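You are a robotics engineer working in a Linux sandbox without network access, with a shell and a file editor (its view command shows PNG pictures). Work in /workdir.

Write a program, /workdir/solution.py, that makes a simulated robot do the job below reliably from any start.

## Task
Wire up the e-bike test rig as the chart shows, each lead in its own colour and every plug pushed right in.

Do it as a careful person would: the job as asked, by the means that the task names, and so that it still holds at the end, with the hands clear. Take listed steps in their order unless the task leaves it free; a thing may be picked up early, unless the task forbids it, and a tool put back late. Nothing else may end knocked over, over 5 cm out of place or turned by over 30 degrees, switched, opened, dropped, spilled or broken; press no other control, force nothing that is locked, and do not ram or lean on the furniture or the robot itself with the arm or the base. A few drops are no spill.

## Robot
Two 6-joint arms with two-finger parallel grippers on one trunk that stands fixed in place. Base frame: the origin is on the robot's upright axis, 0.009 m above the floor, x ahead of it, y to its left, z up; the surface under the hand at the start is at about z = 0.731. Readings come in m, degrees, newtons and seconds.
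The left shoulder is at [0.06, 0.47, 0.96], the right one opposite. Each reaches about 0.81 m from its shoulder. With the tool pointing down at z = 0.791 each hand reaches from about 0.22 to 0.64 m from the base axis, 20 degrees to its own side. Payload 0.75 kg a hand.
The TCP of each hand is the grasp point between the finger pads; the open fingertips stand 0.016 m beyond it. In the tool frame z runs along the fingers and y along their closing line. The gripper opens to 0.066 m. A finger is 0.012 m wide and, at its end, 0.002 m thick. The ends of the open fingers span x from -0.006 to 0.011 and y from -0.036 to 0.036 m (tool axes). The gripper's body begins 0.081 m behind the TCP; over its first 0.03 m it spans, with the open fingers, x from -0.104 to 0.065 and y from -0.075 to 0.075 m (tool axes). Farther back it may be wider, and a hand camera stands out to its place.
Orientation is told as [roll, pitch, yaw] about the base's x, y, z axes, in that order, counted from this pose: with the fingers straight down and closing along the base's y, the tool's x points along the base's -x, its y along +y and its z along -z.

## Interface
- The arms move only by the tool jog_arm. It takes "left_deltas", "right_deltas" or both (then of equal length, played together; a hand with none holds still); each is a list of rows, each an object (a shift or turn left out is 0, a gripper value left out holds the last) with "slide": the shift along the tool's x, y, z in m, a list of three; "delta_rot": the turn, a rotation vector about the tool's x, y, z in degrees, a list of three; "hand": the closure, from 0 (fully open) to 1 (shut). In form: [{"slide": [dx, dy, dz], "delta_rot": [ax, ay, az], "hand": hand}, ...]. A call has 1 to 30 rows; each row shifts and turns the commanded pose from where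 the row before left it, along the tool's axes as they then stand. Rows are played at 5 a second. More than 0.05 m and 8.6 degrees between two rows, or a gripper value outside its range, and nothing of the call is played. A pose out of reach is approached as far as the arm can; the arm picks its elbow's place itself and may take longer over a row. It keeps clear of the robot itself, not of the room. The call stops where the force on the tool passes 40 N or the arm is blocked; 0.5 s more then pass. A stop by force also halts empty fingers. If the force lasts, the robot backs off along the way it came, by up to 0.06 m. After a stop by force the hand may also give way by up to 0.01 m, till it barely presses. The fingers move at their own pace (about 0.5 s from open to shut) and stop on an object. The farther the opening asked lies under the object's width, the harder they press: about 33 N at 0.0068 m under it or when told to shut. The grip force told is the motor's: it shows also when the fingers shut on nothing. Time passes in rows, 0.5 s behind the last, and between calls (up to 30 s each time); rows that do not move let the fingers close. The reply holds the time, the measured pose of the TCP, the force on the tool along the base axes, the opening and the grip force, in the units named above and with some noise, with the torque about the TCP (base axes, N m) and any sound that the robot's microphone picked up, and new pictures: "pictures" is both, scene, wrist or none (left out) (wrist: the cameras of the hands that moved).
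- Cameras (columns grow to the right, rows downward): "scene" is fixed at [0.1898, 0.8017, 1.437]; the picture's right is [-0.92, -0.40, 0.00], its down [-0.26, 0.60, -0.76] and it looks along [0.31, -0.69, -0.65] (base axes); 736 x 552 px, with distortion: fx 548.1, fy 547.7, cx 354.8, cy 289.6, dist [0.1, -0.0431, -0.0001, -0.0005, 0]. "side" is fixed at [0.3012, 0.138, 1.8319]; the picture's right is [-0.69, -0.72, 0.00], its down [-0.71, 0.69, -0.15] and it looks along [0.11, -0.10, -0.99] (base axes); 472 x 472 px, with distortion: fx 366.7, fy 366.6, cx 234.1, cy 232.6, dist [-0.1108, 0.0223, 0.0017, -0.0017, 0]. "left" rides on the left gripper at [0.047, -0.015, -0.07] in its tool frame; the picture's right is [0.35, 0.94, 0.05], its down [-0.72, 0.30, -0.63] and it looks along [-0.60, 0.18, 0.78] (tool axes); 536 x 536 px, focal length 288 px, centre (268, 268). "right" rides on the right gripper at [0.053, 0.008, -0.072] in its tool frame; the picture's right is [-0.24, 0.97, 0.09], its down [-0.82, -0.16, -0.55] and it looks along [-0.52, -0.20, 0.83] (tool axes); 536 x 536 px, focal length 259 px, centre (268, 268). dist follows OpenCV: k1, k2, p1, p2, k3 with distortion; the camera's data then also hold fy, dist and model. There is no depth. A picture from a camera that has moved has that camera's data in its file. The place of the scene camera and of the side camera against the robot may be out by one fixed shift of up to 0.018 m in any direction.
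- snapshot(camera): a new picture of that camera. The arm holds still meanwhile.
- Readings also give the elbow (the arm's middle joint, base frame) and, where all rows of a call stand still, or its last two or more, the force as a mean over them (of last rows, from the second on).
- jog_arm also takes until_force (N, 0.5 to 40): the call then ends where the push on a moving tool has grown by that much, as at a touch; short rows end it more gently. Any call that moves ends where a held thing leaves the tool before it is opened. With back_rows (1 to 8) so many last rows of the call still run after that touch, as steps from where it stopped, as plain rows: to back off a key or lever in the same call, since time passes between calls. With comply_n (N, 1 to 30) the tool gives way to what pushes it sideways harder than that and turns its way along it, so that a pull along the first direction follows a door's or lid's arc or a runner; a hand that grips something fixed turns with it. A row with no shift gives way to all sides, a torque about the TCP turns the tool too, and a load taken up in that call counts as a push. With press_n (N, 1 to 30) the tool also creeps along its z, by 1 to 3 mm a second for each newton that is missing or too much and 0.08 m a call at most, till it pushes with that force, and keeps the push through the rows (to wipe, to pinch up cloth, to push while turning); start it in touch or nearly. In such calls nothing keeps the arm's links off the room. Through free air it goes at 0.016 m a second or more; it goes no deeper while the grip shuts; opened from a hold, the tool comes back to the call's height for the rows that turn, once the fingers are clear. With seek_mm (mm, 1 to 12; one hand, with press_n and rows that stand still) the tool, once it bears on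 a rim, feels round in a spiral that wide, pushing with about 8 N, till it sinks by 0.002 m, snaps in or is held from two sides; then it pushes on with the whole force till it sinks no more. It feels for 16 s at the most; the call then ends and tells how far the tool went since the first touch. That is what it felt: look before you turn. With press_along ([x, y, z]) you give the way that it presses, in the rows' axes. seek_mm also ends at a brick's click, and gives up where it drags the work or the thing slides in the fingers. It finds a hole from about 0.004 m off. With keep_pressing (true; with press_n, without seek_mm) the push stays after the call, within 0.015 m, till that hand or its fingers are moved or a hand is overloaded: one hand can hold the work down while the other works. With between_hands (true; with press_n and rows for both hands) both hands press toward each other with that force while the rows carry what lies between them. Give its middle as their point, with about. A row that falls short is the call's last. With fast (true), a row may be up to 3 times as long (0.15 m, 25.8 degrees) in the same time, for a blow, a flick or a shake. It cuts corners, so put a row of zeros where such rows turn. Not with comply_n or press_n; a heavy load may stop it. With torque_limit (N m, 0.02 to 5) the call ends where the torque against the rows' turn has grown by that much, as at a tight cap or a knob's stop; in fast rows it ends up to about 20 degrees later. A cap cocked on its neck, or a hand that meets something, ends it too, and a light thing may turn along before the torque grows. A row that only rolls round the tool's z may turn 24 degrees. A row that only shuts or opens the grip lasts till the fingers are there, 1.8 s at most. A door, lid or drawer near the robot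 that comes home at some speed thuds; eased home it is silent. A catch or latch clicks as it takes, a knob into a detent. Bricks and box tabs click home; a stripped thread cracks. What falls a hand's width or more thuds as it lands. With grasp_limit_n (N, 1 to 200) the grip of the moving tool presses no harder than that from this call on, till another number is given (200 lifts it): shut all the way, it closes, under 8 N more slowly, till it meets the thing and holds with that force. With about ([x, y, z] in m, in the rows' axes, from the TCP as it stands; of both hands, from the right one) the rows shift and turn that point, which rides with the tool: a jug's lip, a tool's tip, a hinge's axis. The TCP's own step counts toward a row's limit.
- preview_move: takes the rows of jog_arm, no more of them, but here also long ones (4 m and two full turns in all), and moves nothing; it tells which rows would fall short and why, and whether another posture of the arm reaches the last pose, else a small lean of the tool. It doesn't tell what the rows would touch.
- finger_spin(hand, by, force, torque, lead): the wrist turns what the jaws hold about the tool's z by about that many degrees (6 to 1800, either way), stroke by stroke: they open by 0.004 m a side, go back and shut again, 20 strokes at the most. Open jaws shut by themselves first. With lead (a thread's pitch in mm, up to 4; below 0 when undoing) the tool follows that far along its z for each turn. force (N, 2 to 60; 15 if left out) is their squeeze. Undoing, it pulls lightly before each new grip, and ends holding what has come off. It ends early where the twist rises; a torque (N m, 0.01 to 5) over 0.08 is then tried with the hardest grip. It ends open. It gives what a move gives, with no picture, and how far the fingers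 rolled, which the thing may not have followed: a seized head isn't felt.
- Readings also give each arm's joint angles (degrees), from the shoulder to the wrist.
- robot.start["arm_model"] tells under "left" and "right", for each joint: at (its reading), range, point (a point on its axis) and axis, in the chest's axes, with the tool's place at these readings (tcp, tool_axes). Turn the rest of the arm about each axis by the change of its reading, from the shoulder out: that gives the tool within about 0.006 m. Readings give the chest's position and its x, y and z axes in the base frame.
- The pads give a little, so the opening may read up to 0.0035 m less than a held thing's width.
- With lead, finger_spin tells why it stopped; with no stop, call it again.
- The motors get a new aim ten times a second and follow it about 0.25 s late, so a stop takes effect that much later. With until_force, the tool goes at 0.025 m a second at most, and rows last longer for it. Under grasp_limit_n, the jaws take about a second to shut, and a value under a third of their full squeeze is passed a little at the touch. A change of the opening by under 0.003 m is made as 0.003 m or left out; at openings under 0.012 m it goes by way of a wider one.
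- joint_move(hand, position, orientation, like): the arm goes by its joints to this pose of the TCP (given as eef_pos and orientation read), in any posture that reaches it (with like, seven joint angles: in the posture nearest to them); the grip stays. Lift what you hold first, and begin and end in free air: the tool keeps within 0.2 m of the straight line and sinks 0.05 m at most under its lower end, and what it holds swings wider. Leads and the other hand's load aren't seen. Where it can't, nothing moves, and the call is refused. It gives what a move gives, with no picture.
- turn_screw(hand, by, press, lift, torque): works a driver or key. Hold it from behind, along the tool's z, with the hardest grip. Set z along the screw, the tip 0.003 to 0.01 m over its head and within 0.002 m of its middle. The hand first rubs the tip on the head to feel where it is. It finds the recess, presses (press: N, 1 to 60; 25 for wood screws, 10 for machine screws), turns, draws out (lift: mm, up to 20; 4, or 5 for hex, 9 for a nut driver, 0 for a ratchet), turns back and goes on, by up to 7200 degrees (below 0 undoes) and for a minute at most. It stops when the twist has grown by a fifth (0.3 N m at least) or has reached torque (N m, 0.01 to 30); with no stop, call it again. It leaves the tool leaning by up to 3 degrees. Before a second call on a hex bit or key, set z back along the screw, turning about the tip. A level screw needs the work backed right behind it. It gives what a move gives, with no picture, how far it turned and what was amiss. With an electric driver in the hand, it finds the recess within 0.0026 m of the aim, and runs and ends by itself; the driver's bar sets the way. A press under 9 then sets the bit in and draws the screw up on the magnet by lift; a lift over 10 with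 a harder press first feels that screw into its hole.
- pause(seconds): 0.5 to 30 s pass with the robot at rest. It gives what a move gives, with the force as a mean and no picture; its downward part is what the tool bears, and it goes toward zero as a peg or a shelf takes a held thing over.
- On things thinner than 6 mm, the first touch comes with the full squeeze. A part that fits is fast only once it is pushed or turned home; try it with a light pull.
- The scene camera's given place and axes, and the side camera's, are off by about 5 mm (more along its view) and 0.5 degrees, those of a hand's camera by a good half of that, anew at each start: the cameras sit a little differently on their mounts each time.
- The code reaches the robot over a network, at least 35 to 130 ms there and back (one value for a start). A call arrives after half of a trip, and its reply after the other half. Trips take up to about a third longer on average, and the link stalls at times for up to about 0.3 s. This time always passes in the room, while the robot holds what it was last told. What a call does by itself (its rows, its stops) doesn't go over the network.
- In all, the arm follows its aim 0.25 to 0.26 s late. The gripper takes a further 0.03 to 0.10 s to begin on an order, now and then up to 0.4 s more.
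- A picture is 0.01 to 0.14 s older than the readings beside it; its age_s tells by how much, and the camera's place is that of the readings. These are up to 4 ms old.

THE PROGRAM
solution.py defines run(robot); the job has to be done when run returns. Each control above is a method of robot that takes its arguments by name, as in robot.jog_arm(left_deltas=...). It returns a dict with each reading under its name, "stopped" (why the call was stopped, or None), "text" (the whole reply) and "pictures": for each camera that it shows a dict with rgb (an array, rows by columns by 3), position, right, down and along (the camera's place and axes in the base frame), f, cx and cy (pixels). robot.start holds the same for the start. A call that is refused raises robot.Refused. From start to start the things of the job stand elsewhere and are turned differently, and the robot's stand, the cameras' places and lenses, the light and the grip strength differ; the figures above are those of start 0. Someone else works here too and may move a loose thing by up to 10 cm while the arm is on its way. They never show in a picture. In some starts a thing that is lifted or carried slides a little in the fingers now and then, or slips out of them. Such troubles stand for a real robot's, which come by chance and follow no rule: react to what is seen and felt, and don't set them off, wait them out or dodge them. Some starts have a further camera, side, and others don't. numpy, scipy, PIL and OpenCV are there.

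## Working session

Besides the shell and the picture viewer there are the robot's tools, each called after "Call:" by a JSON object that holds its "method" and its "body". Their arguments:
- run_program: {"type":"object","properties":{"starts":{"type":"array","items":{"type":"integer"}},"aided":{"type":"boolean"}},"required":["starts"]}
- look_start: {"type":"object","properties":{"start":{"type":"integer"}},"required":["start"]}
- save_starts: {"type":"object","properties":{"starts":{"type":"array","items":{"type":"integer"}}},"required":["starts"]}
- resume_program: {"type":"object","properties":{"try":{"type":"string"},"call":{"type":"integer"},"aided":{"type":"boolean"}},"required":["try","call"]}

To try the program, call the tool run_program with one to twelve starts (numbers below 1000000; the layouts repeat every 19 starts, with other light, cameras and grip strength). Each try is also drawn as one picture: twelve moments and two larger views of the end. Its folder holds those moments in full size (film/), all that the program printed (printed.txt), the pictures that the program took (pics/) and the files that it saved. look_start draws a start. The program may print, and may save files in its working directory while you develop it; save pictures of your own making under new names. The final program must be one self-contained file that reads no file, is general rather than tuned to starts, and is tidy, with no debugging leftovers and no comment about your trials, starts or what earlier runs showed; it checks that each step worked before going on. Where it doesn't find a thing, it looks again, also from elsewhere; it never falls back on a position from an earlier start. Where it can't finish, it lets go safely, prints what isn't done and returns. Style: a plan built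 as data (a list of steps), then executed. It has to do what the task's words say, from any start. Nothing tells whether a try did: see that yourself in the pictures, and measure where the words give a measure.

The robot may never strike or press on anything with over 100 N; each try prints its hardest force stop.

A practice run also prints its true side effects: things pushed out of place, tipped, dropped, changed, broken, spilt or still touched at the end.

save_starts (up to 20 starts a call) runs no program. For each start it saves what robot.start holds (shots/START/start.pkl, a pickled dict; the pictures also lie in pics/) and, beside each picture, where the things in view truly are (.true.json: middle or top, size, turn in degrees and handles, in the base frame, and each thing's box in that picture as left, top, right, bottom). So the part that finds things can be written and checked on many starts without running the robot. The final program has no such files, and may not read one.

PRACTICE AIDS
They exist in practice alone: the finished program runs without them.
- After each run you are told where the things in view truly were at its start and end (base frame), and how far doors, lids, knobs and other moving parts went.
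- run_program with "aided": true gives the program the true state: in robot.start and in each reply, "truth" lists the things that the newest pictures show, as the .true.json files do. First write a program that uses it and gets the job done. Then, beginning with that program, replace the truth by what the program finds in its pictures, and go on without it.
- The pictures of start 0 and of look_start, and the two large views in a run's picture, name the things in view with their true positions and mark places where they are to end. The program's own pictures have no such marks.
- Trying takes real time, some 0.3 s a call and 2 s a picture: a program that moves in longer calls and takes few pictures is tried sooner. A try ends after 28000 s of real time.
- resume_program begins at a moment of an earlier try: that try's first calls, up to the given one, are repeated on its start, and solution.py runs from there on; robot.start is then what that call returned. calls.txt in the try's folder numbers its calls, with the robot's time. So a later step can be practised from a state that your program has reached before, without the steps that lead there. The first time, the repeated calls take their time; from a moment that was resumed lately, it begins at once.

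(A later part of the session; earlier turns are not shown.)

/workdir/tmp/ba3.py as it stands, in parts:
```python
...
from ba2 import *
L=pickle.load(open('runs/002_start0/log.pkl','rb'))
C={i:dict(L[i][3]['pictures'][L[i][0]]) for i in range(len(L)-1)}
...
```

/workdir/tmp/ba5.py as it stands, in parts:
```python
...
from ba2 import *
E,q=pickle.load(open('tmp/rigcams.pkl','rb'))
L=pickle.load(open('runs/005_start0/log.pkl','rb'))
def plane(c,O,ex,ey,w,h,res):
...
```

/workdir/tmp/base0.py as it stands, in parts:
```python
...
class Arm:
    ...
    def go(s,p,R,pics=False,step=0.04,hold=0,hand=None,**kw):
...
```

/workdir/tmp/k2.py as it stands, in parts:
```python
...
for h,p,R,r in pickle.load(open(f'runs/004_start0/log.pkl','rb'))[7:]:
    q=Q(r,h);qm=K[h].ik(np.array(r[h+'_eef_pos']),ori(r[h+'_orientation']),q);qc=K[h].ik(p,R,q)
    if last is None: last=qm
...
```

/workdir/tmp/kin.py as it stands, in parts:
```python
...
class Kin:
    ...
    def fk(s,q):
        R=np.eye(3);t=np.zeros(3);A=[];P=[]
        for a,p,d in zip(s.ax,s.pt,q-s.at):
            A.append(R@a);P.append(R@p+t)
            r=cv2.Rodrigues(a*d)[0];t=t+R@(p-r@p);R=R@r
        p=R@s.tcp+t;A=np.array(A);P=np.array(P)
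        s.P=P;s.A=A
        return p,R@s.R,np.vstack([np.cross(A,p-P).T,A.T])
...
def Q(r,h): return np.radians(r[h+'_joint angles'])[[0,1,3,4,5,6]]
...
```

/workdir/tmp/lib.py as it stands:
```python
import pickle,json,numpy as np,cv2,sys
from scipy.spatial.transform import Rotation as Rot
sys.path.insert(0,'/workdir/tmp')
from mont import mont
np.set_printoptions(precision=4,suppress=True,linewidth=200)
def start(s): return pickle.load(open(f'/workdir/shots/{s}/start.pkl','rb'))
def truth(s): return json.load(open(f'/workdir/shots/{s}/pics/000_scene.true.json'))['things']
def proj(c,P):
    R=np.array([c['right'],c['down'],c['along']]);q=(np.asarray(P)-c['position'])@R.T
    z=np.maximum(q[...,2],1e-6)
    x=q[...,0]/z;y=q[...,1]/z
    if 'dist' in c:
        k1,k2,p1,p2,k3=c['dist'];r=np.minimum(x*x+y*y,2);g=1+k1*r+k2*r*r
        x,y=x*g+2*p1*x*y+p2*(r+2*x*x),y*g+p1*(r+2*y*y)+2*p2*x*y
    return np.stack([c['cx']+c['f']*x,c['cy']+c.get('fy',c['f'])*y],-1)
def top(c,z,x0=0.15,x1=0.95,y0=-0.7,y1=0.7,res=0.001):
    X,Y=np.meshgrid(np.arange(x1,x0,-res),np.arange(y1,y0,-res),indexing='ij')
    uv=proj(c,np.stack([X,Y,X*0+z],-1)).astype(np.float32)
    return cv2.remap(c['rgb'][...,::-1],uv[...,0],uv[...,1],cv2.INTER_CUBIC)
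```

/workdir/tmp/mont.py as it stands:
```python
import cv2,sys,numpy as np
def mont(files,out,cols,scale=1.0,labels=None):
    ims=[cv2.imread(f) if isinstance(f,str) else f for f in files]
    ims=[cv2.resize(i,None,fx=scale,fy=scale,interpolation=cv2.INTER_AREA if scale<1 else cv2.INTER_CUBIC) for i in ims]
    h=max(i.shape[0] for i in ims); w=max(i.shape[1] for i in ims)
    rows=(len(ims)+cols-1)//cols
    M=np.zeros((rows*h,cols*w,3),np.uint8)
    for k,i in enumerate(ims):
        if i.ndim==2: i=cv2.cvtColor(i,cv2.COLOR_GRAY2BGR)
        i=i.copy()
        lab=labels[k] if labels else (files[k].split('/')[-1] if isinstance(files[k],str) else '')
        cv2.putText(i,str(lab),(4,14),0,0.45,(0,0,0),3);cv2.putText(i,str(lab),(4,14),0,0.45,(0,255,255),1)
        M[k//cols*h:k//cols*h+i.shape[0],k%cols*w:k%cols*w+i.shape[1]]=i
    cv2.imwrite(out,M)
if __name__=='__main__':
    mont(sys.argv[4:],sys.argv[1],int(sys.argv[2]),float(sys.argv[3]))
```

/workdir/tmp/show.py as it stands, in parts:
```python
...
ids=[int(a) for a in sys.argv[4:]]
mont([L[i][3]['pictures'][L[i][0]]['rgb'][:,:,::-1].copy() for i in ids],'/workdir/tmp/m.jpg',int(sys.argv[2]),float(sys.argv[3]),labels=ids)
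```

View /workdir/tmp/m.jpg

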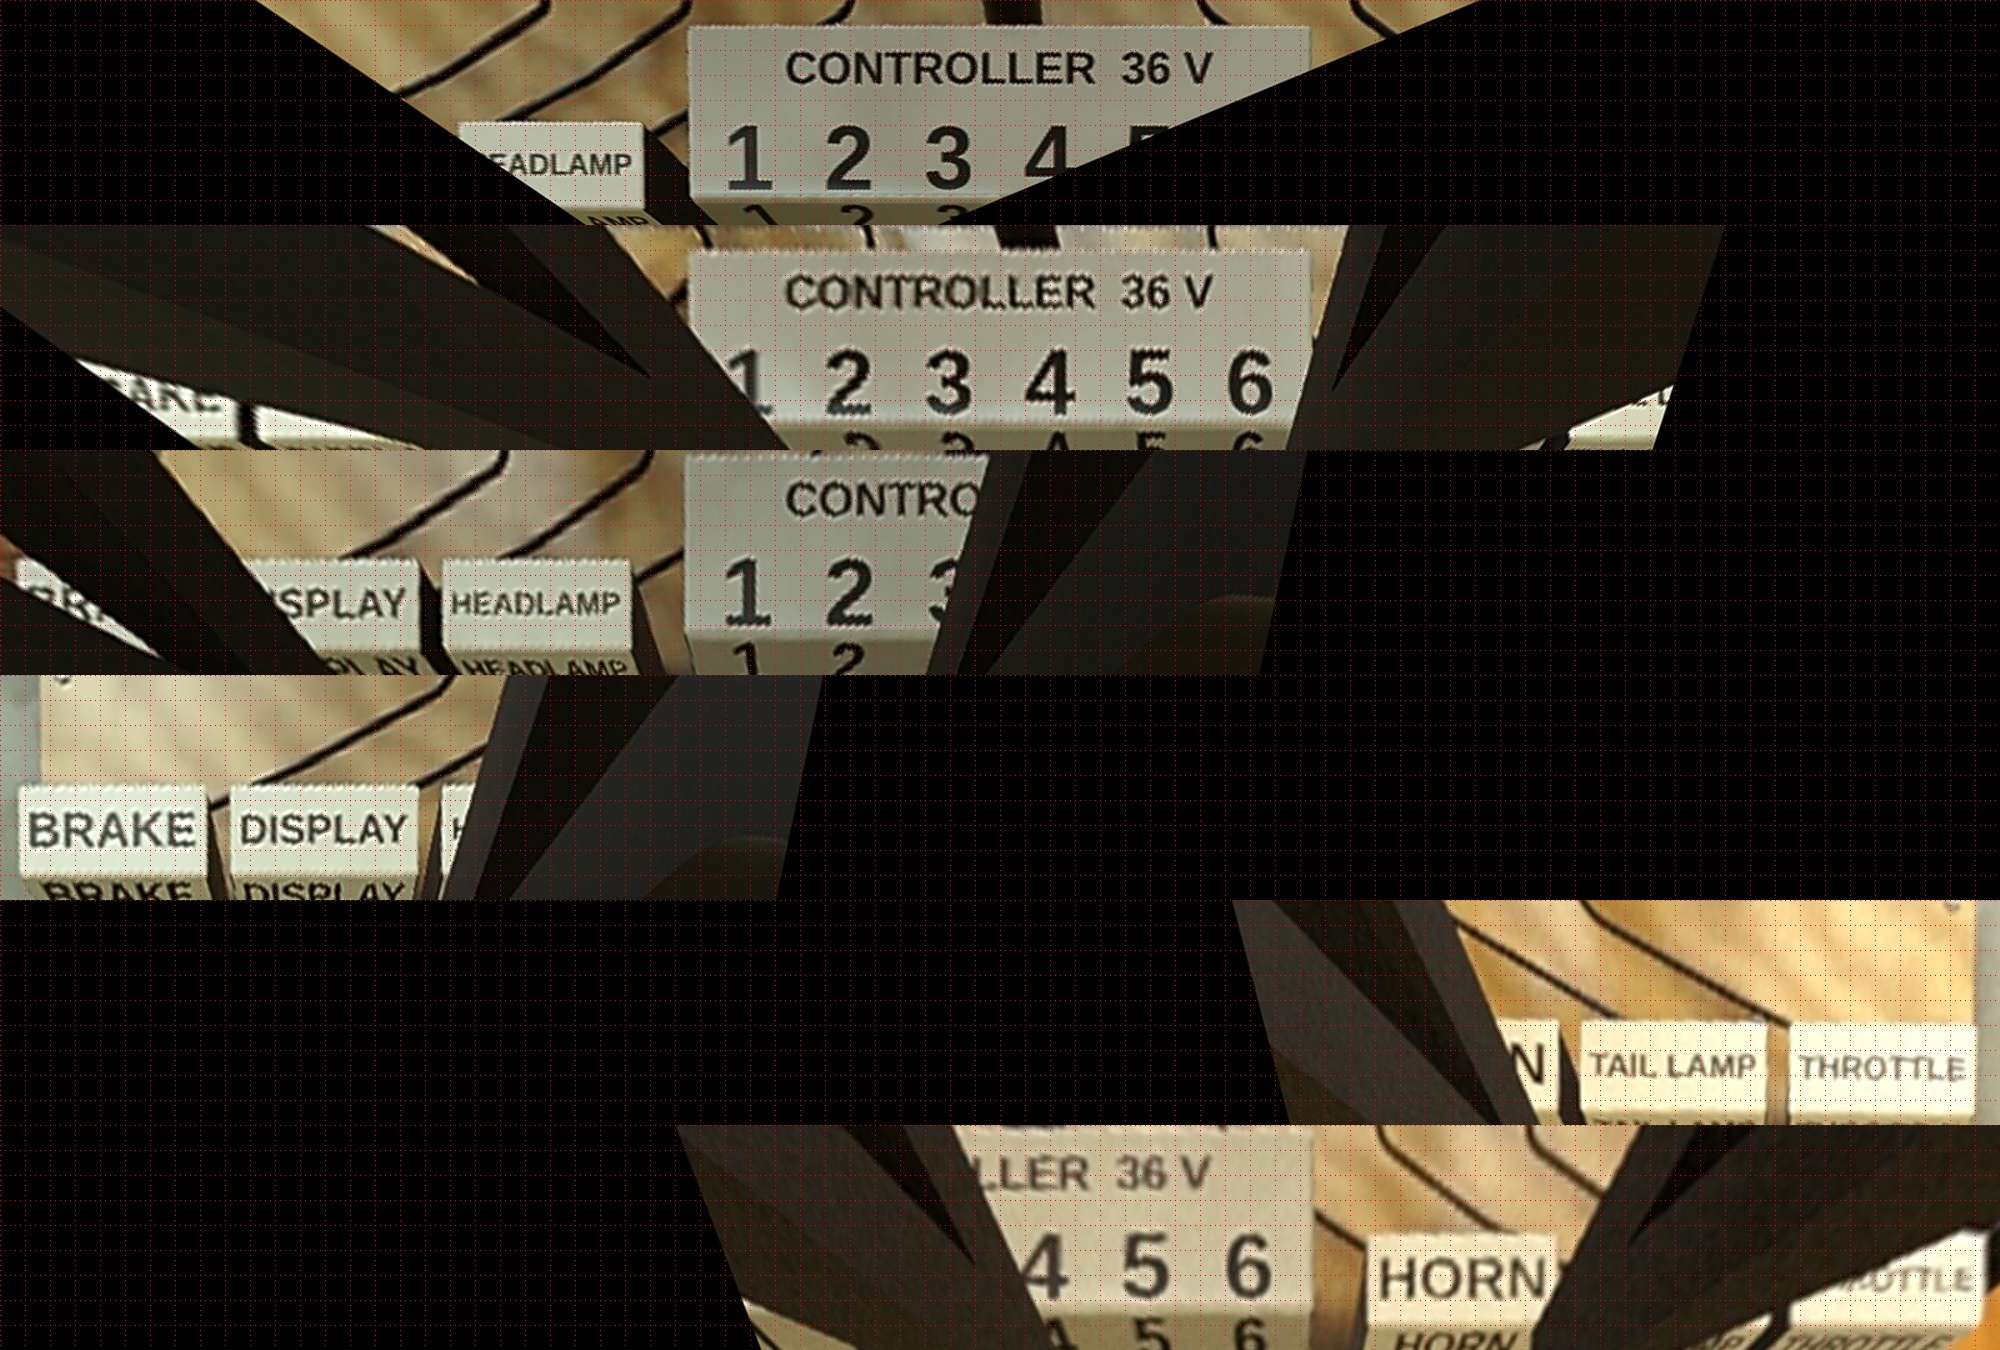

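```bash
cd /workdir; df -h . | tail -1; mkdir -p src; cat > src/00_head.py <<'E'
"""Wire up the e-bike test rig as its chart shows.

The hand cameras find the rig by its lettering and read the chart and the port
labels. From these a plan is built, one step for each plug. A plug is picked up
with its pin towards the hand camera, so that pin and socket are seen together;
it is steered into the socket by eye, pushed home, and checked after letting go.

Rig frame: origin in the middle of the row of sockets, x into them, y to the
left, z up. Lengths are in metres; angles in radians unless they say otherwise.
"""
from collections import namedtuple
from functools import lru_cache

import cv2
import numpy as np
from scipy.optimize import linear_sum_assignment
from scipy.spatial.transform import Rotation

X, Y, Z = np.eye(3)
DEG = np.pi / 180
E
cat > src/10_geom.py <<'E'


# ------------------------------------------------------------------ geometry

def unit(v):
    return v / np.linalg.norm(v, axis=-1, keepdims=True)


def turn(rotvec):
    return cv2.Rodrigues(np.asarray(rotvec, float))[0]


def rotvec(matrix):
    return Rotation.from_matrix(matrix).as_rotvec()


def skew(v):
    return np.array([[0, -v[2], v[1]], [v[2], 0, -v[0]], [-v[1], v[0], 0]])


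def wrap(angle):
    return (angle + np.pi) % (2 * np.pi) - np.pi


class Pose:
    """A rigid transform. Twists are (shift, turn about the pose's own origin)."""

    def __init__(self, p=(0, 0, 0), R=np.eye(3)):
        self.p, self.R = np.array(p, float), np.array(R, float)

    def __matmul__(self, other):
        return Pose(self.p + self.R @ other.p, self.R @ other.R)

    def __call__(self, points):
        return np.asarray(points) @ self.R.T + self.p

    def inv(self):
        return Pose(-self.R.T @ self.p, self.R.T)

    def shifted(self, shift):
        return Pose(self.p + shift, self.R)

    def plus(self, twist):
        return Pose(self.p + twist[:3], turn(twist[3:]) @ self.R)

    def minus(self, other):
        return np.r_[self.p - other.p, rotvec(self.R @ other.R.T)]


def frame(position, axes):
    u, _, vt = np.linalg.svd(np.array(axes, float).T)
    return Pose(position, u @ vt)


def camera_pose(picture):
    return frame(picture["position"], [picture[k] for k in ("right", "down", "along")])


class View:
    """A hand camera's picture, with the camera's pose in some frame."""

    def __init__(self, picture, pose):
        self.picture, self.pose, self.f = picture, pose, picture["f"]
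        self.rgb = np.asarray(picture["rgb"], np.float32)
        self.grey = cv2.cvtColor(self.rgb, cv2.COLOR_RGB2GRAY)
        self.centre = np.array([picture["cx"], picture["cy"]]) - 0.5

    def local(self, points):
        return (np.asarray(points) - self.pose.p) @ self.pose.R

    def project(self, points):
        q = self.local(points)
        return self.centre + self.f * q[..., :2] / np.maximum(q[..., 2:], 1e-4)

    def rays(self, pixels):
        xy = (np.asarray(pixels) - self.centre) / self.f
        return np.concatenate([xy, np.ones_like(xy[..., :1])], -1) @ self.pose.R.T

    def on_level(self, pixels, z):
        rays = self.rays(pixels)
        return self.pose.p + rays * (z - self.pose.p[2]) / np.minimum(rays[..., 2:], -1e-3)

    def inside(self, pixels, margin=2):
        size = np.array(self.grey.shape[::-1])
        return np.all((pixels >= margin) & (pixels <= size - 1 - margin), axis=-1)


def sample(image, pixels):
    """Interpolate an image at a two-dimensional array of pixel positions."""
    pixels = np.clip(pixels, -10, 5000).astype(np.float32)
    return cv2.remap(image, pixels, None, cv2.INTER_LINEAR, borderMode=cv2.BORDER_REPLICATE)


def vertex(before, peak, after):
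    """Where the parabola through three samples has its top, from the middle one."""
    return np.clip(0.5 * (after - before) / np.maximum(2 * peak - before - after, 1e-9), -1, 1)
E
cat > src/20_print.py <<'E'


# ----------------------------------------------------------- printed lettering

# A bold sans-serif face: advance and strokes (x, y pairs), capitals 100 high.
GLYPHS = {
    " ": (40, []),
    "A": (105, [(15, 6, 49, 93, 56, 93, 90, 6), (28, 33, 77, 33)]),
    "B": (105, [(20, 52, 62, 52, 76, 57, 82, 72, 76, 87, 60, 92, 20, 92, 20, 8, 64, 8, 82, 14,
                 88, 29, 82, 45, 62, 52)]),
    "C": (105, [(88, 74, 77, 88, 56, 93, 35, 88, 21, 72, 16, 50, 21, 28, 35, 12, 56, 7, 77, 12,
                 90, 28)]),
    "D": (105, [(20, 8, 20, 92, 50, 92, 71, 86, 84, 71, 88, 51, 84, 30, 71, 14, 52, 8, 20, 8)]),
    "E": (97, [(81, 92, 20, 92, 20, 8, 84, 8), (20, 51, 77, 51)]),
    "H": (105, [(20, 6, 20, 94), (85, 6, 85, 94), (20, 52, 85, 52)]),
    "I": (40, [(20, 6, 20, 94)]),
    "K": (105, [(20, 6, 20, 94), (28, 41, 81, 94), (50, 52, 86, 6)]),
    "L": (89, [(20, 94, 20, 8, 77, 8)]),
    "M": (121, [(19, 6, 19, 93, 30, 93, 60, 7, 91, 93, 102, 93, 102, 6)]),
    "N": (105, [(19, 6, 19, 93, 27, 93, 78, 7, 86, 7, 86, 94)]),
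    "O": (113, [(56, 93, 35, 88, 21, 72, 16, 50, 21, 28, 35, 12, 56, 7, 78, 12, 92, 28, 97, 50,
                 92, 72, 78, 88, 56, 93)]),
    "P": (97, [(20, 6, 20, 92, 56, 92, 75, 85, 81, 68, 75, 50, 56, 43, 20, 43)]),
    "R": (105, [(20, 6, 20, 92, 60, 92, 79, 86, 85, 70, 79, 53, 60, 46, 20, 46), (63, 44, 87, 6)]),
    "S": (97, [(78, 77, 68, 90, 48, 94, 27, 89, 18, 73, 27, 58, 70, 44, 81, 28, 71, 11, 48, 6,
                25, 11, 15, 24)]),
    "T": (89, [(9, 92, 80, 92), (44, 92, 44, 6)]),
    "V": (97, [(14, 94, 48, 7, 83, 94)]),
    "Y": (97, [(17, 94, 48, 44, 80, 94), (48, 44, 48, 6)]),
    "1": (81, [(16, 79, 40, 93, 44, 93, 44, 8), (16, 7, 70, 7)]),
    "2": (81, [(16, 76, 23, 89, 41, 94, 58, 89, 64, 72, 56, 55, 25, 29, 14, 8, 69, 8)]),
    "3": (81, [(16, 77, 24, 90, 41, 94, 57, 89, 63, 74, 56, 58, 36, 52, 58, 46, 66, 29, 59, 12,
                41, 6, 22, 11, 14, 24)]),
    "4": (81, [(57, 6, 57, 93, 49, 93, 10, 33, 10, 28, 72, 28)]),
    "5": (81, [(65, 93, 21, 93, 17, 52, 43, 58, 60, 51, 67, 33, 60, 13, 41, 6, 23, 11, 15, 23)]),
    "6": (81, [(63, 82, 56, 91, 43, 94, 26, 87, 17, 69, 15, 48, 18, 26, 27, 11, 42, 6, 59, 13,
                66, 32, 60, 50, 44, 57, 29, 52, 18, 38)]),
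}


@lru_cache(None)
def lettering(text):
    """The text's ink, with a margin, and the pen's column before each letter and at the end."""
    pen = 10 + np.cumsum([0] + [GLYPHS[letter][0] for letter in text])
    ink = np.zeros((136, pen[-1] + 10), np.uint8)
    for letter, x in zip(text, pen):
        for stroke in GLYPHS[letter][1]:
            points = np.reshape(stroke, (-1, 2)) * (1, -1) + (x, 118)
            cv2.polylines(ink, [points.astype(np.int32)], False, 255, 18)
    ink[:17] = ink[120:] = 0
    return ink.astype(np.float32), pen


# A flat pattern in space: its middle, its full extent across and downward, and its looks.
Mark = namedtuple("Mark", "middle across down image")
Match = namedtuple("Match", "point pixel score")


def text_marks(text, middle, up, width, height, letters, light=False):
    """A line of text of this advance width and capital height, in pieces of a few letters."""
    ink, pen = lettering(text)
    column = -Y * width / (pen[-1] - pen[0])
    marks = []
    for piece in np.array_split(np.arange(len(text)), max(1, len(text) // letters)):
        first, last = pen[piece[0]] - 10, pen[piece[-1] + 1] + 10
        if text[piece[0]:piece[-1] + 1].strip():
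            marks.append(Mark(middle + column * (first + last - ink.shape[1]) / 2,
                              column * (last - first), -up * height * ink.shape[0] / 100,
                              ink[:, first:last] * (1 if light else -1)))
    return marks


def disc_mark(middle, diameter):
    radius = np.hypot(*np.mgrid[-19.5:20, -19.5:20])
    return Mark(middle, -2 * diameter * Y, -2 * diameter * Z, np.float32(radius > 10) * 255)


def find_mark(view, mark, reach):
    """The best match of a mark within so many pixels of where the view's pose puts it."""
    spans = np.array([mark.across, mark.down])
    ends = view.project(mark.middle + np.array([spans, -spans]) / 2)
    sides = ends[0] - ends[1]
    length = np.linalg.norm(sides, axis=1)
    if not view.inside(ends).all() or np.linalg.det(sides) < 5 * length.max():
        return None
    count = np.clip(length * 1.3, 8, np.array(mark.image.shape[::-1]) / 2.5).astype(int)
    density = count / length
    pad = np.ceil(reach * density).astype(int) + 1
    steps = spans / count[:, None]
    i, j = (np.arange(n + 2 * p) - p - (n - 1) / 2 for n, p in zip(count, pad))
    grid = mark.middle + i[None, :, None] * steps[0] + j[:, None, None] * steps[1]
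    pattern = cv2.resize(mark.image, tuple(count.tolist()), interpolation=cv2.INTER_AREA)
    pattern = cv2.GaussianBlur(pattern, (0, 0), 0.6 * density[0], sigmaY=0.6 * density[1])
    scores = cv2.matchTemplate(sample(view.grey, view.project(grid)), pattern, cv2.TM_CCOEFF_NORMED)
    _, best, _, (c, r) = cv2.minMaxLoc(scores[1:-1, 1:-1])
    offset = np.array([c + 1 + vertex(*scores[r + 1, c:c + 3]),
                       r + 1 + vertex(*scores[r:r + 3, c + 1])]) - pad
    return Match(mark.middle, view.project(mark.middle + offset @ steps), best)


def pixel_jacobian(view, points):
    """How the points' pixels change with a twist of the camera."""
    q = view.local(points)
    by_local = np.zeros((len(q), 2, 3))
    by_local[:, 0, 0] = by_local[:, 1, 1] = view.f / q[:, 2]
    by_local[:, :, 2] = -view.f * q[:, :2] / q[:, 2:] ** 2
    by_point = by_local @ view.pose.R.T
    return np.concatenate([-by_point, np.cross(by_point, (points - view.pose.p)[:, None])], 2)


def register(view, marks, spread, reaches):
    """Correct the view's pose, known within the covariance spread, by the marks in sight.

    Returns how many marks agree and the information that they give on the pose.
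    """
    prior, agree, information = view.pose, 0, None
    stiffness = np.linalg.inv(spread)
    for reach in reaches:
        found = [m for m in (find_mark(view, mark, reach) for mark in marks) if m and m.score > 0.7]
        if len(found) < 3:
            view.pose = prior
            return 0, None
        points, pixels, scores = (np.array(column) for column in zip(*found))
        miss = pixels - view.project(points)
        near = np.linalg.norm(miss[:, None] - miss, axis=2) < max(0.4 * reach, 4)
        weight = near[(near @ (scores - 0.6)).argmax()] * 1.0
        for tolerance in np.geomspace(max(reach / 4, 0.7), 0.7, 6):
            J = pixel_jacobian(view, points).reshape(-1, 6)
            weights = np.repeat(weight, 2) / 0.4 ** 2
            information = J.T * weights @ J
            pull = J.T * weights @ miss.ravel() - stiffness @ view.pose.minus(prior)
            view.pose = view.pose.plus(np.linalg.solve(information + stiffness, pull))
            miss = pixels - view.project(points)
            weight = 1 / (1 + (miss ** 2).sum(1) / (2 * tolerance) ** 2) ** 2
        agree = int((np.linalg.norm(miss, axis=1) < 1.5).sum())
    return agree, information
E
cat > tmp/cal_text.py <<'E'
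import sys;sys.path.insert(0,'tmp')
from lib import *
for f in('00_head','10_geom','20_print'): exec(open(f'src/{f}.py').read())
import time
E,q=pickle.load(open('tmp/rigcams.pkl','rb'))
L2=pickle.load(open('runs/002_start0/log.pkl','rb'));L5=pickle.load(open('runs/005_start0/log.pkl','rb'))
names=['BRAKE','DISPLAY','HEADLAMP','HORN','TAIL LAMP','THROTTLE'];BY=[.355,.27,.185,-.185,-.27,-.355]
# params
P={}
for n in names:
    adv=lettering(n)[1][-1]-10
    P['wt'+n]=.0685;P['wf'+n]=.0685 if n not in('HORN','BRAKE') else adv*.000118
    P['ut'+n]=0;P['uf'+n]=0;P['vt'+n]=.018;P['vf'+n]=.0185
P.update(zb=.028,zc=.034,pitch=.04,dtx=.0165,dfz=.0215,dtu=0,dfu=0,cw=.171,cx=.053,cu=0,gap=.085)
def marks(P,letters=1):
    M=[]
    for k,n in enumerate(names):
        y=np.sign(BY[k])*(2.5*P['pitch']+P['gap']+abs(BY[k])-.185)
        adv=lettering(n)[1][-1]-10
        M+=text_marks(n,np.array([P['vt'+n],y+P['ut'+n],P['zb']]),X,P['wt'+n],P['wt'+n]/adv*100,letters)
        M+=text_marks(n,np.array([0,y+P['uf'+n],P['vf'+n]]),Z,P['wf'+n],P['wf'+n]/adv*100,letters)
        M.append(disc_mark(np.array([0,y,0]),.0064))
    for k in range(6):
        y=(2.5-k)*P['pitch']
        M+=text_marks(str(k+1),np.array([P['dtx'],y+P['dtu'],P['zc']]),X,.025*.81,.025,1)
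        M+=text_marks(str(k+1),np.array([0,y+P['dfu'],P['dfz']]),Z,.0185*.81,.0185,1)
        M.append(disc_mark(np.array([0,y,0]),.0064))
    M+=text_marks('CONTROLLER  36 V',np.array([P['cx'],P['cu'],P['zc']]),X,P['cw'],.013,letters)
    return M
lab=[]
for n in names: lab+=['t'+c for c in n if c!=' ']+['f'+c for c in n if c!=' ']+['o\n']
for k in range(6): lab+=[f't{k+1}',f'f{k+1}','o']
lab+=list('CONTROLLER36V')
V={}
for i,c in E.items(): V[2,i]=View(L2[i][3]['pictures'][L2[i][0]],camera_pose(c))
spread=np.diag([.012]*3+[.04]*3)**2
for i,(h,_,_,r) in enumerate(L5):
    if not r['pictures']: continue
    pic=r['pictures'][h];cp=camera_pose(pic)
    j=min((j for j in E if L2[j][0]==h and j not in(24,25)),key=lambda j:np.linalg.norm(L2[j][1]-r[h+'_eef_pos']))
    V[5,i]=View(pic,camera_pose(E[j])@camera_pose(L2[j][3]['pictures'][h]).inv()@cp)
t=time.time()
for k,v in list(V.items()):
    p0=v.pose;n,_=register(v,marks(P,2),spread,(45,12,4,2));print(k,n,np.round(v.pose.minus(p0)*[1e3,1e3,1e3,57,57,57],1),end='; ')
    if n<6: del V[k]
print(time.time()-t)
keys=list(P)
for it in range(4):
    M=marks(P);pts=np.array([m.middle for m in M])
    dP=np.stack([(np.array([m.middle for m in marks(dict(P,**{k:P[k]+1e-4}))])-pts)/1e-4 for k in keys],-1)
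    H=np.eye(len(keys))/0.003**2;g=np.zeros(len(keys));res=[[] for m in M];allr=[]
    for k,v in V.items():
        register(v,M,spread,(2,))
        F=[(i,find_mark(v,m,3)) for i,m in enumerate(M)];F=[(i,m) for i,m in F if m and m.score>.8]
        if len(F)<6: continue
        ix=[i for i,m in F];r=np.array([m.pixel for i,m in F])-v.project(pts[ix]);allr+=list(np.linalg.norm(r,axis=1))
        Jc=pixel_jacobian(v,pts[ix]);Jp=(-Jc[:,:,:3]@dP[ix]).reshape(-1,len(keys))
        for a,i in enumerate(ix):
            B=-Jc[a,:,:3]@np.c_[unit(M[i].across),unit(M[i].down)];res[i].append((B.T@B,B.T@r[a]))
        Jc=Jc.reshape(-1,6);w=np.repeat(1/(1+(r**2).sum(1)/1.0),2)/.3**2
        N=np.diag(w)-(w[:,None]*Jc)@np.linalg.solve(Jc.T*w@Jc+np.linalg.inv(spread),Jc.T*w)
        H+=Jp.T@N@Jp;g+=Jp.T@N@r.ravel()
    d=np.linalg.solve(H,g)
    for k,x in zip(keys,d): P[k]+=x
    print(np.median(allr),len(allr))
print({k:round(v*1e3,2) for k,v in P.items()}.__repr__().replace('np.float64',''))
for l,r in zip(lab,res):
    if r: e=np.linalg.solve(sum(a for a,b in r),sum(b for a,b in r))*1e3;print(f'{l.strip()}({e[0]:.2f},{e[1]:.2f})',end='\n' if '\n' in l else ' ')
out={}
for k,v in V.items():
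    n,I=register(v,marks(P),spread*25,(2,));out[k]=(v.pose.p,v.pose.R,n,I)
pickle.dump(out,open('tmp/reg0.pkl','wb'))
E
python3 tmp/cal_text.py
```

```text
/dev/vda        252G  1.7G   80G   2% /
(2, 0) 9 [ 5.1  0.6  2.2  0.4 -0.   0.4]; (2, 1) 12 [-0.5  2.5 -1.1 -0.2 -0.1 -0.4]; (2, 2) 21 [-1.5 -3.4 -3.2  0.4 -0.6  0.4]; (2, 3) 29 [-1.  -0.  -1.4  0.  -0.2 -0. ]; (2, 4) 14 [ 0.6  0.3  1.1  0.1  0.5 -0.2]; (2, 5) 16 [ 0.5  0.3  1.7 -0.   0.6 -0.2]; (2, 6) 10 [ 0.9 -0.5 -0.   0.1  0.2  0.1]; (2, 7) 10 [ 0.3 -0.1 -0.1  0.1  0.2 -0.1]; (2, 8) 13 [-0.5 -0.2  0.5  0.1  0.1 -0.1]; (2, 9) 10 [ 1.2  1.2 -0.8 -0.1  0.  -0.3]; (2, 10) 9 [ 1.   1.1 -0.1 -0.2  0.2 -0.3]; (2, 11) 8 [-2.3  0.3 -4.9 -0.1 -1.9 -0.2]; (2, 12) 8 [-0.5 -1.6 -0.6  0.1 -0.2  0.3]; (2, 13) 5 [ 2.2 -3.2  0.9  0.4  0.6  1.1]; (2, 14) 5 [ 2.1 -3.5  1.2  0.5  0.7  1.3]; (2, 15) 5 [ 1.5 -1.2  2.   0.3  0.9  0.5]; (2, 16) 41 [ 0.5 -0.3  0.2  0.   0.2  0. ]; (2, 17) 17 [-2.8 -0.2 -2.2 -0.1 -0.7  0.1]; (2, 18) 16 [  8.9  11.3 -15.6  -0.8  -0.7  -1.2]; (2, 19) 18 [ 3.9 -4.   3.7 -0.   0.4  0.7]; (2, 20) 25 [-0.6 -0.9 -0.8  0.1 -0.1  0.1]; (2, 21) 13 [ 1.  -0.2  0.9  0.1  0.5 -0. ]; (2, 22) 5 [ 0.8 -0.6 -2.5  0.1 -0.5  0.1]; (2, 23) 12 [-0.  -3.6  1.2  0.5  0.4  0.9]; (2, 24) 15 [ 1.7 -2.2  0.5  0.3  0.5  0.5]; (2, 25) 7 [ 2.1 -0.3 -2.1 -0.2 -0.3  0. ]; (2, 26) 5 [-0.7 -3.7 -2.3  0.4 -0.9  1.2]; (2, 27) 6 [ 0.4 -1.2 -0.1  0.3  0.1  0.4]; (2, 28) 5 [ 0.8 -0.   2.3  0.3  0.9 -0.1]; (2, 29) 33 [ 1.3  0.1  1.8  0.   0.5 -0. ]; (2, 30) 9 [5.6 0.8 2.  0.4 0.  0.3]; (5, 1) 45 [ -3.  -15.9  14.8  -1.1   1.3  -1. ]; (5, 2) 11 [-5.9 -4.1  3.1 -0.3  0.  -0.8]; (5, 3) 0 [0. 0. 0. 0. 0. 0.]; (5, 4) 21 [ 0.9  3.4 -7.1  0.5 -0.7  0.4]; (5, 5) 22 [-1.4  4.1 -5.3  0.5 -0.5  0.3]; (5, 6) 19 [-1.5  4.4 -5.3  0.6 -0.4  0.4]; (5, 7) 18 [-2.9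  4.9 -5.6  0.8 -0.6  0.6]; (5, 8) 14 [ 0.   7.2 -2.   0.2 -0.8  0.3]; (5, 9) 12 [-3.   6.9 -6.8  0.3 -0.   0.3]; (5, 11) 20 [-8.4 10.6 -6.3  0.2 -0.2  0.4]; (5, 12) 14 [-12.1  13.   -5.1   0.6  -0.5   1.3]; (5, 13) 13 [-7.5 12.7 -5.   0.6  0.5  0.9]; (5, 14) 5 [-10.1  16.6  -7.9   0.4  -1.    1.2]; (5, 15) 10 [-3.6 17.4 -8.   0.8  1.   0.6]; (5, 16) 5 [ 0.8 15.2 -7.4  1.   1.4  1.4]; (5, 17) 8 [-1.2  8.4 -6.5  0.6  0.6  1.5]; (5, 18) 7 [-9.2  0.1 -6.   1.1 -2.9  1.3]; (5, 19) 5 [-9.6  0.7 -6.1  1.3 -1.4  1.5]; (5, 20) 12 [-10.1   2.6  -5.8   0.7  -1.6   0.3]; (5, 21) 11 [-5.6  4.9 -5.4  1.1 -1.6 -1.1]; (5, 22) 9 [-6.2  7.3 -6.1  0.8 -1.3 -0.9]; (5, 24) 25 [-1.9  1.3 -2.7  0.1  0.4  0.4]; (5, 25) 21 [ 0.5  1.6 -0.  -0.   0.4  0.5]; (5, 26) 20 [-0.4  1.8  0.7  0.3  0.2  0.7]; (5, 27) 20 [4.6 2.6 1.5 0.7 0.7 1.1]; (5, 29) 23 [6.8 5.6 2.7 0.5 1.1 0.6]; (5, 30) 23 [4.3 0.9 1.9 0.8 1.  0. ]; (5, 31) 24 [ 4.3 -2.   1.7  0.5  0.7  0.1]; (5, 32) 21 [3.9 1.5 1.6 0.4 0.2 0.2]; (5, 33) 18 [ 2.9 10.4  4.9  0.1  0.4 -0.1]; (5, 34) 15 [ 3.3 10.4  3.1 -0.   0.5 -0.1]; (5, 35) 13 [ 2.3 11.7  1.8 -0.1  0.5  0.7]; (5, 36) 18 [ 5.4 11.7  2.5  0.1  0.6  1.1]; 5.883335828781128
0.28212123567021175 1386
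0.14543016393983788 1392
0.14078207291384204 1395
0.13794604766639676 1399
{'wtBRAKE': (68.03), 'wfBRAKE': (62.68), 'utBRAKE': (0.28), 'ufBRAKE': (0.23), 'vtBRAKE': (18.0), 'vfBRAKE': (18.95), 'wtDISPLAY': (68.75), 'wfDISPLAY': (68.85), 'utDISPLAY': (-0.39), 'ufDISPLAY': (-0.36), 'vtDISPLAY': (18.07), 'vfDISPLAY': (18.9), 'wtHEADLAMP': (68.15), 'wfHEADLAMP': (68.11), 'utHEADLAMP': (0.16), 'ufHEADLAMP': (0.21), 'vtHEADLAMP': (18.1), 'vfHEADLAMP': (18.85), 'wtHORN': (68.24), 'wfHORN': (50.65), 'utHORN': (0.27), 'ufHORN': (0.28), 'vtHORN': (18.15), 'vfHORN': (18.99), 'wtTAIL LAMP': (68.79), 'wfTAIL LAMP': (68.7), 'utTAIL LAMP': (0.77), 'ufTAIL LAMP': (0.73), 'vtTAIL LAMP': (18.09), 'vfTAIL LAMP': (18.95), 'wtTHROTTLE': (68.35), 'wfTHROTTLE': (68.34), 'utTHROTTLE': (0.4), 'ufTHROTTLE': (0.41), 'vtTHROTTLE': (18.0), 'vfTHROTTLE': (18.92), 'zb': (28.35), 'zc': (34.42), 'pitch': (39.92), 'dtx': (16.8), 'dfz': (21.84), 'dtu': (0.16), 'dfu': (0.23), 'cw': (170.28), 'cx': (51.88), 'cu': (0.26), 'gap': (84.99)}
tB(-0.06,-0.05) tR(0.08,-0.01) tA(-0.01,-0.02) tK(-0.01,0.02) tE(-0.00,0.04) fB(-0.08,-0.02) fR(0.12,0.01) fA(-0.03,-0.05) fK(0.03,0.01) fE(-0.02,0.01) o(0.02,-0.01)
tD(-0.15,0.00) tI(-0.10,0.04) tS(0.05,-0.05) tP(0.05,-0.01) tL(0.09,0.01) tA(0.16,-0.02) tY(-1.08,-0.06) fD(-0.12,0.03) fI(-0.06,0.04) fS(0.02,-0.01) fP(0.05,0.04) fL(0.13,-0.04) fA(0.16,-0.02) fY(-1.08,0.10) o(-0.03,-0.05)
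tH(-0.02,0.05) tE(0.04,0.02) tA(-0.04,-0.03) tD(0.01,0.01) tL(0.02,0.05) tA(-0.08,-0.04) tM(-0.05,0.02) tP(0.07,-0.06) fH(-0.02,0.08) fE(0.05,0.04) fA(-0.04,-0.06) fD(-0.00,0.01) fL(0.03,-0.02) fA(-0.08,-0.08) fM(-0.05,0.03) fP(0.06,-0.03) o(0.01,0.02)
tH(-0.00,0.02) tO(-0.03,-0.02) tR(0.08,-0.05) tN(-0.03,0.03) fH(0.01,0.00) fO(-0.03,-0.02) fR(0.07,-0.02) fN(-0.02,0.05) o(0.02,-0.02)
tT(0.76,-0.03) tA(-0.08,-0.01) tI(-0.08,0.00) tL(0.08,0.01) tL(-0.12,0.02) tA(-0.18,-0.00) tM(0.01,0.02) tP(0.15,-0.02) fT(0.74,0.10) fA(-0.18,-0.01) fI(-0.11,0.03) fL(0.07,-0.04) fL(-0.13,-0.03) fA(-0.20,-0.02) fM(-0.00,0.05) fP(0.15,0.05) o(-0.04,0.08)
tT(-0.04,0.03) tH(-0.05,-0.01) tR(0.09,-0.01) tO(0.00,-0.02) tT(0.11,0.05) tT(0.01,0.02) tL(-0.04,-0.04) tE(-0.03,0.01) fT(-0.06,0.10) fH(-0.04,-0.04) fR(0.10,-0.01) fO(0.01,-0.08) fT(0.13,0.11) fT(-0.03,0.10) fL(-0.05,-0.13) fE(-0.02,-0.05) o(0.00,-0.05)
t1(0.04,-0.02) f1(-0.07,-0.01) o(-0.09,-0.00) t2(0.07,0.06) f2(0.08,0.02) o(-0.07,0.06) t3(-0.03,0.08) f3(0.05,0.00) o(-0.06,0.07) t4(0.06,-0.01) f4(-0.07,0.09) o(0.01,-0.04) t5(-0.06,-0.10) f5(-0.01,-0.08) o(0.03,0.01) t6(-0.11,-0.00) f6(0.02,-0.02) o(0.09,-0.03) C(-0.08,-0.03) O(-0.02,-0.03) N(0.17,-0.05) T(0.08,0.28) R(0.01,0.11) O(-0.03,-0.01) L(0.05,-0.26) L(-0.07,-0.27) E(-0.17,0.03) R(0.10,0.08) 3(-0.02,-0.01) 6(0.07,-0.05) V(0.03,0.40) 
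```

```bash
cd /workdir; python3 - <<'E'
s=open('src/20_print.py').read()
s=s.replace('''}


@lru_cache''','''}
KERNING = {"AY": -13, "TA": -11, "L ": -3}


@lru_cache''')
s=s.replace('''    pen = 10 + np.cumsum([0] + [GLYPHS[letter][0] for letter in text])
''','''    pen = np.cumsum([10] + [GLYPHS[letter][0] + KERNING.get(text[i:i + 2], 0)
                            for i, letter in enumerate(text)])
''')
open('src/20_print.py','w').write(s)
E
sed -i 's/if n<6: del/if n<5: del/' tmp/cal_text.py; python3 tmp/cal_text.py | tail -9 | head -2
cat > tmp/cal_kin.py <<'E'
import sys;sys.path.insert(0,'tmp')
from kin import *
for f in('00_head','10_geom','20_print'): exec(open(f'src/{f}.py').read())
from scipy.optimize import least_squares
reg=pickle.load(open('tmp/reg0.pkl','rb'))
LL={2:pickle.load(open('runs/002_start0/log.pkl','rb')),5:pickle.load(open('runs/005_start0/log.pkl','rb'))}
st=start(0);K={h:Kin(st['arm_model'][h]) for h in('left','right')}
obs=[]
for (run,i),(p,R,n,I) in reg.items():
    if not n: continue
    h,_,_,r=LL[run][i];q=Q(r,h);k=K[h];tp,tR,J=k.fk(q);cam=camera_pose(r['pictures'][h])
    prev=[Q(x[3],h) for x in LL[run][:i] if x[0]==h];prev=prev[-1] if prev else Q(st,h)
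    Jc=np.vstack([np.cross(k.A,cam.p-k.P).T,k.A.T])
    ms=[((k.P[1]+k.P[2])/2,.8,1),((k.P[2]+k.P[4])/2,.75,2),(k.P[4]+.4*(tp-k.P[4]),.9,5)]
    tau=np.array([sum(m*9.81*np.cross(c-k.P[j],-Z)@k.A[j] for c,m,l in ms if l>=j) for j in range(6)])
    obs.append((h,cam,Jc,tau,tR,Pose(p,R),I,(run,i),np.sign(q-prev),q))
def res(x,mode,show=False):
    rig=Pose(x[:3],turn(Z*x[3]));out=[]
    for h,cam,Jc,tau,tR,seen,I,key,sg,q in obs:
        a=x[4:28] if h=='left' else x[28:]
        e=Jc@(a[:6]+a[12:18]*tau+a[18:24]*sg)+np.r_[tR@a[6:9],tR@a[9:12]]
        d=seen.minus(rig.inv()@cam.plus(e))
        C=np.linalg.inv(I+np.eye(6)*10)+np.diag([.001]*3+[.003]*3)**2
        out.append(np.linalg.solve(np.linalg.cholesky(C),d))
        if show and np.sqrt(np.trace(C[:3,:3]))<0.0025: print(key,h[0],np.round(d*[1e3,1e3,1e3,57,57,57],1),np.round(tau,1),sg)
    for a in(x[4:28],x[28:]): out.append(a/np.r_[[.04]*6,[.003]*3,[.006]*3,[.01 if mode>0 else 1e-6]*6,[.01 if mode>1 else 1e-6]*6])
    return np.concatenate(out)
for mode in(0,1,2):
    s=least_squares(res,np.r_[.556,.11,.763,-.02,np.zeros(48)],args=(mode,),x_scale=0.01)
    print(mode,'rms',np.sqrt(np.mean(s.fun**2)),s.x[:4])
    for a in(s.x[4:28],s.x[28:]): print(np.round(np.degrees(a[:6]),2),np.round(a[6:9]*1e3,1),np.round(np.degrees(a[9:12]),2),np.round(np.degrees(a[12:18]),2),np.round(np.degrees(a[18:]),2))
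    if mode==1: res(s.x,mode,True)
E
python3 tmp/cal_kin.py
```

```text
0.1147536941640328 1453
{'wtBRAKE': (68.1), 'wfBRAKE': (62.73), 'utBRAKE': (0.3), 'ufBRAKE': (0.27), 'vtBRAKE': (18.02), 'vfBRAKE': (18.95), 'wtDISPLAY': (67.87), 'wfDISPLAY': (67.92), 'utDISPLAY': (0.19), 'ufDISPLAY': (0.21), 'vtDISPLAY': (18.09), 'vfDISPLAY': (18.87), 'wtHEADLAMP': (68.07), 'wfHEADLAMP': (68.07), 'utHEADLAMP': (0.16), 'ufHEADLAMP': (0.2), 'vtHEADLAMP': (18.08), 'vfHEADLAMP': (18.87), 'wtHORN': (68.23), 'wfHORN': (50.64), 'utHORN': (0.28), 'ufHORN': (0.28), 'vtHORN': (18.14), 'vfHORN': (19.01), 'wtTAIL LAMP': (68.28), 'wfTAIL LAMP': (68.24), 'utTAIL LAMP': (0.35), 'ufTAIL LAMP': (0.35), 'vtTAIL LAMP': (18.1), 'vfTAIL LAMP': (18.9), 'wtTHROTTLE': (68.4), 'wfTHROTTLE': (68.42), 'utTHROTTLE': (0.39), 'ufTHROTTLE': (0.4), 'vtTHROTTLE': (18.0), 'vfTHROTTLE': (18.88), 'zb': (28.37), 'zc': (34.4), 'pitch': (39.92), 'dtx': (16.84), 'dfz': (21.84), 'dtu': (0.17), 'dfu': (0.23), 'cw': (170.28), 'cx': (51.89), 'cu': (0.26), 'gap': (84.97)}
0 rms 1.4103017559509303 [ 0.5649  0.1022  0.7643 -0.0495]
[ 1.08  0.19 -0.28 -3.13 -0.97 -0.63] [-3.7 -3.   4.7] [-0.08  0.24  0.06] [ 0.  0.  0.  0. -0.  0.] [-0.  0. -0. -0.  0.  0.]
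[-0.28  0.49 -1.1  -0.04  1.17  2.  ] [ 0.9 -1.1  7.1] [0.02 0.04 0.06] [-0.  0.  0.  0. -0.  0.] [-0.  0. -0. -0.  0.  0.]
1 rms 1.3765216765493702 [ 0.5634  0.1022  0.7661 -0.0501]
[ 1.14 -0.44 -0.32 -3.22 -0.83 -0.58] [-3.7 -3.1  4.1] [-0.03  0.18  0.06] [-0.    0.04  0.11  0.73 -0.65 -0.  ] [-0.  0. -0. -0.  0.  0.]
[-0.16 -0.59 -0.49 -0.12  1.32  2.18] [ 0.9 -0.9  7.5] [-0.02  0.06  0.06] [ 0.    0.08 -0.06  0.1  -0.3   0.  ] [-0.  0. -0. -0.  0.  0.]
(2, 3) l [-0.3  4.1 -0.9 -0.  -0.   0.1] [0.  8.5 3.8 0.1 0.1 0. ] [ 1.  1. -1. -1.  1.  1.]
(2, 4) l [-1.8  0.6  1.5  0.  -0.  -0.1] [0.  9.5 3.8 0.2 0.1 0. ] [-1.  1. -1. -1. -1.  1.]
(2, 5) l [ 1.  -3.7  0.6  0.  -0.2 -0.1] [0.  8.6 3.5 0.2 0.1 0. ] [-1. -1.  1. -1. -1. -1.]
(2, 6) l [ 1.  -3.6 -0.2  0.1 -0.2  0.1] [0.  7.7 3.3 0.1 0.1 0. ] [-1. -1.  1. -1. -1. -1.]
(2, 8) l [-0.5 -2.3 -1.4  0.2 -0.5 -0.2] [0.  6.3 3.  0.1 0.2 0. ] [-1. -1.  1.  1. -1. -1.]
(2, 10) l [-1.1 -0.2  0.5 -0.3 -0.   1.1] [0.  6.  2.5 0.  0.3 0. ] [ 1.  1.  1. -1. -1.  1.]
(2, 16) l [ 1.9 -2.3 -3.2  0.  -0.1  0.1] [0.  7.2 3.4 0.3 0.  0. ] [ 1. -1.  1. -1. -1.  1.]
(2, 21) r [ 1.   0.3  2.1 -0.2 -0.  -0.1] [0.  9.6 3.9 0.1 0.2 0. ] [-1.  1.  1. -1. -1.  1.]
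(2, 24) r [-0.8  3.2 -1.4 -0.2 -0.6 -0.2] [0.  6.9 3.1 0.  0.3 0. ] [-1. -1.  1.  1. -1. -1.]
(2, 25) r [-2.2  1.2 -0.1  0.4  0.1 -1.3] [0.  6.9 2.8 0.1 0.2 0. ] [ 1.  1.  1. -1. -1.  1.]
(2, 29) r [-0.2  1.1 -2.  -0.1  0.1  0.3] [0.  8.6 3.7 0.4 0.1 0. ] [ 1. -1.  1. -1.  1.  1.]
(5, 1) l [-0.9 -0.4 -0.7 -0.1  0.4  0.5] [ 0.   5.2  3.3  0.4 -0.1  0. ] [ 1. -1.  1. -1. -1.  1.]
(5, 4) l [-0.9  0.8 -0.7  0.1 -0.4  0. ] [0.  9.4 3.9 0.  0.2 0. ] [-1.  1. -1.  1.  1. -1.]
(5, 5) l [ 0.2 -4.1 -0.1  0.1 -0.4 -0.1] [0.  8.5 3.7 0.  0.2 0. ] [-1. -1.  1.  1. -1. -1.]
(5, 6) l [ 0.6 -4.1 -0.5  0.1 -0.3 -0. ] [ 0.   7.8  3.6 -0.   0.2  0. ] [-1. -1.  1.  1. -1. -1.]
(5, 7) l [-0.9 -2.3 -1.   0.1 -0.9  0. ] [ 0.   7.1  3.4 -0.1  0.2  0. ] [-1. -1.  1.  1. -1. -1.]
(5, 8) l [-1.1 -1.6 -0.7  0.  -0.9 -0. ] [ 0.   6.8  3.4 -0.1  0.2  0. ] [-1. -1.  1.  1. -1. -1.]
(5, 9) l [-0.9 -2.6 -1.2  0.  -0.9  0. ] [ 0.   6.7  3.3 -0.1  0.1  0. ] [-1. -1.  1.  1.  1. -1.]
(5, 11) l [-2.6 -0.5 -0.3  0.1 -0.8  0.2] [ 0.   6.   3.2 -0.1  0.3 -0. ] [-1.  1.  1.  1. -1. -1.]
(5, 13) l [-0.6  2.   0.5  0.   0.3  0.3] [0.  7.2 3.5 0.  0.3 0. ] [ 1.  1. -1. -1.  1.  1.]
(5, 14) l [-0.9  3.  -0.2 -0.   0.1  0.2] [0.  8.3 3.8 0.1 0.3 0. ] [ 1.  1. -1. -1.  1.  1.]
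(5, 15) l [-0.2  2.7  0.4  0.2  0.2  0. ] [0.  9.3 4.  0.1 0.3 0. ] [ 1.  1. -1. -1.  1.  1.]
(5, 17) l [ 1.1 -0.2  0.6  0.2  0.6  0.3] [0.  9.8 4.  0.1 0.3 0. ] [ 1. -1.  1. -1. -1.  1.]
(5, 18) l [ 2.  -3.7  1.8  0.2 -0.2  0. ] [0.  8.8 3.7 0.1 0.3 0. ] [-1. -1.  1. -1. -1.  1.]
(5, 19) l [ 1.  -4.4  0.2  0.4 -0.1  0.2] [0.  7.8 3.3 0.1 0.3 0. ] [-1. -1.  1.  1. -1. -1.]
(5, 20) l [-1.1 -3.7 -0.9  0.3 -1.1 -0.1] [0.  6.9 2.9 0.  0.3 0. ] [-1. -1.  1.  1. -1. -1.]
(5, 21) l [-1.3 -2.3 -1.   0.4 -0.8 -0.3] [ 0.   6.2  2.7 -0.   0.3 -0. ] [-1. -1.  1.  1. -1. -1.]
(5, 22) l [-1.5 -0.5 -0.6  0.1 -0.8  0.1] [ 0.   6.   2.7 -0.   0.3 -0. ] [-1. -1.  1.  1. -1. -1.]
(5, 24) r [ 0.1 -0.6 -0.8 -0.2 -0.   0.1] [ 0.  10.   4.1  0.   0.3  0. ] [ 1.  1. -1. -1. -1.  1.]
(5, 25) r [ 0.2  3.4 -0.2 -0.1 -0.3  0.1] [ 0.   8.5  3.8 -0.   0.3  0. ] [-1. -1.  1.  1. -1. -1.]
(5, 26) r [-0.2  1.9 -0.8 -0.2 -0.4 -0.2] [ 0.   7.6  3.6 -0.1  0.3  0. ] [-1. -1.  1.  1. -1. -1.]
(5, 27) r [-1.4  2.6 -0.9 -0.2 -0.6 -0.1] [ 0.   6.9  3.4 -0.1  0.3  0. ] [-1. -1.  1.  1. -1. -1.]
(5, 29) r [-1.8  1.2  0.3 -0.4  0.2 -0.2] [ 0.   6.8  3.4 -0.   0.4 -0. ] [-1. -1.  1.  1. -1. -1.]
(5, 30) r [-0.4 -2.1 -0.2  0.2  0.3 -0.5] [ 0.   7.5  3.5  0.   0.4 -0. ] [ 1.  1. -1. -1.  1.  1.]
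(5, 31) r [-0.3 -2.2  0.4  0.1  0.1 -0.2] [ 0.   8.4  3.7  0.1  0.4 -0. ] [ 1.  1. -1. -1.  1.  1.]
(5, 32) r [-0.  -1.9 -0.2  0.1 -0.   0. ] [ 0.   9.4  4.   0.1  0.4 -0. ] [ 1.  1. -1. -1.  1.  1.]
(5, 33) r [ 1.9  0.2  2.9  0.1  0.  -0.1] [ 0.   9.2  3.8  0.1  0.3 -0. ] [ 1.  1.  1. -1. -1.  1.]
(5, 34) r [ 0.3  3.9  1.1 -0.  -0.2 -0. ] [ 0.   8.3  3.3  0.1  0.3 -0. ] [-1. -1.  1. -1. -1. -1.]
(5, 35) r [-1.4  3.6  0.5 -0.2 -0.5  0.1] [ 0.   7.4  3.   0.   0.4 -0. ] [-1. -1.  1.  1. -1. -1.]
(5, 36) r [-1.4  1.1  0.3 -0.6 -0.9  0. ] [ 0.   6.8  2.8 -0.   0.3 -0. ] [-1. -1.  1.  1. -1. -1.]
2 rms 1.0572756046623613 [ 0.5644  0.1018  0.7634 -0.0509]
[ 1.13  0.2  -0.19 -3.24 -1.12 -0.54] [-3.9 -2.9  4.8] [-0.04  0.17  0.06] [ 0.   -0.01  0.06  0.5  -0.5   0.  ] [-0.2  -0.1  -0.25 -0.06  0.02  0.01]
[-0.26  0.31 -0.56 -0.04  1.    2.14] [ 1.  -1.1  6.6] [-0.03  0.04  0.07] [-0.    0.02 -0.05 -0.31 -0.51  0.  ] [-0.17 -0.09 -0.23 -0.12 -0.06 -0.02]
```

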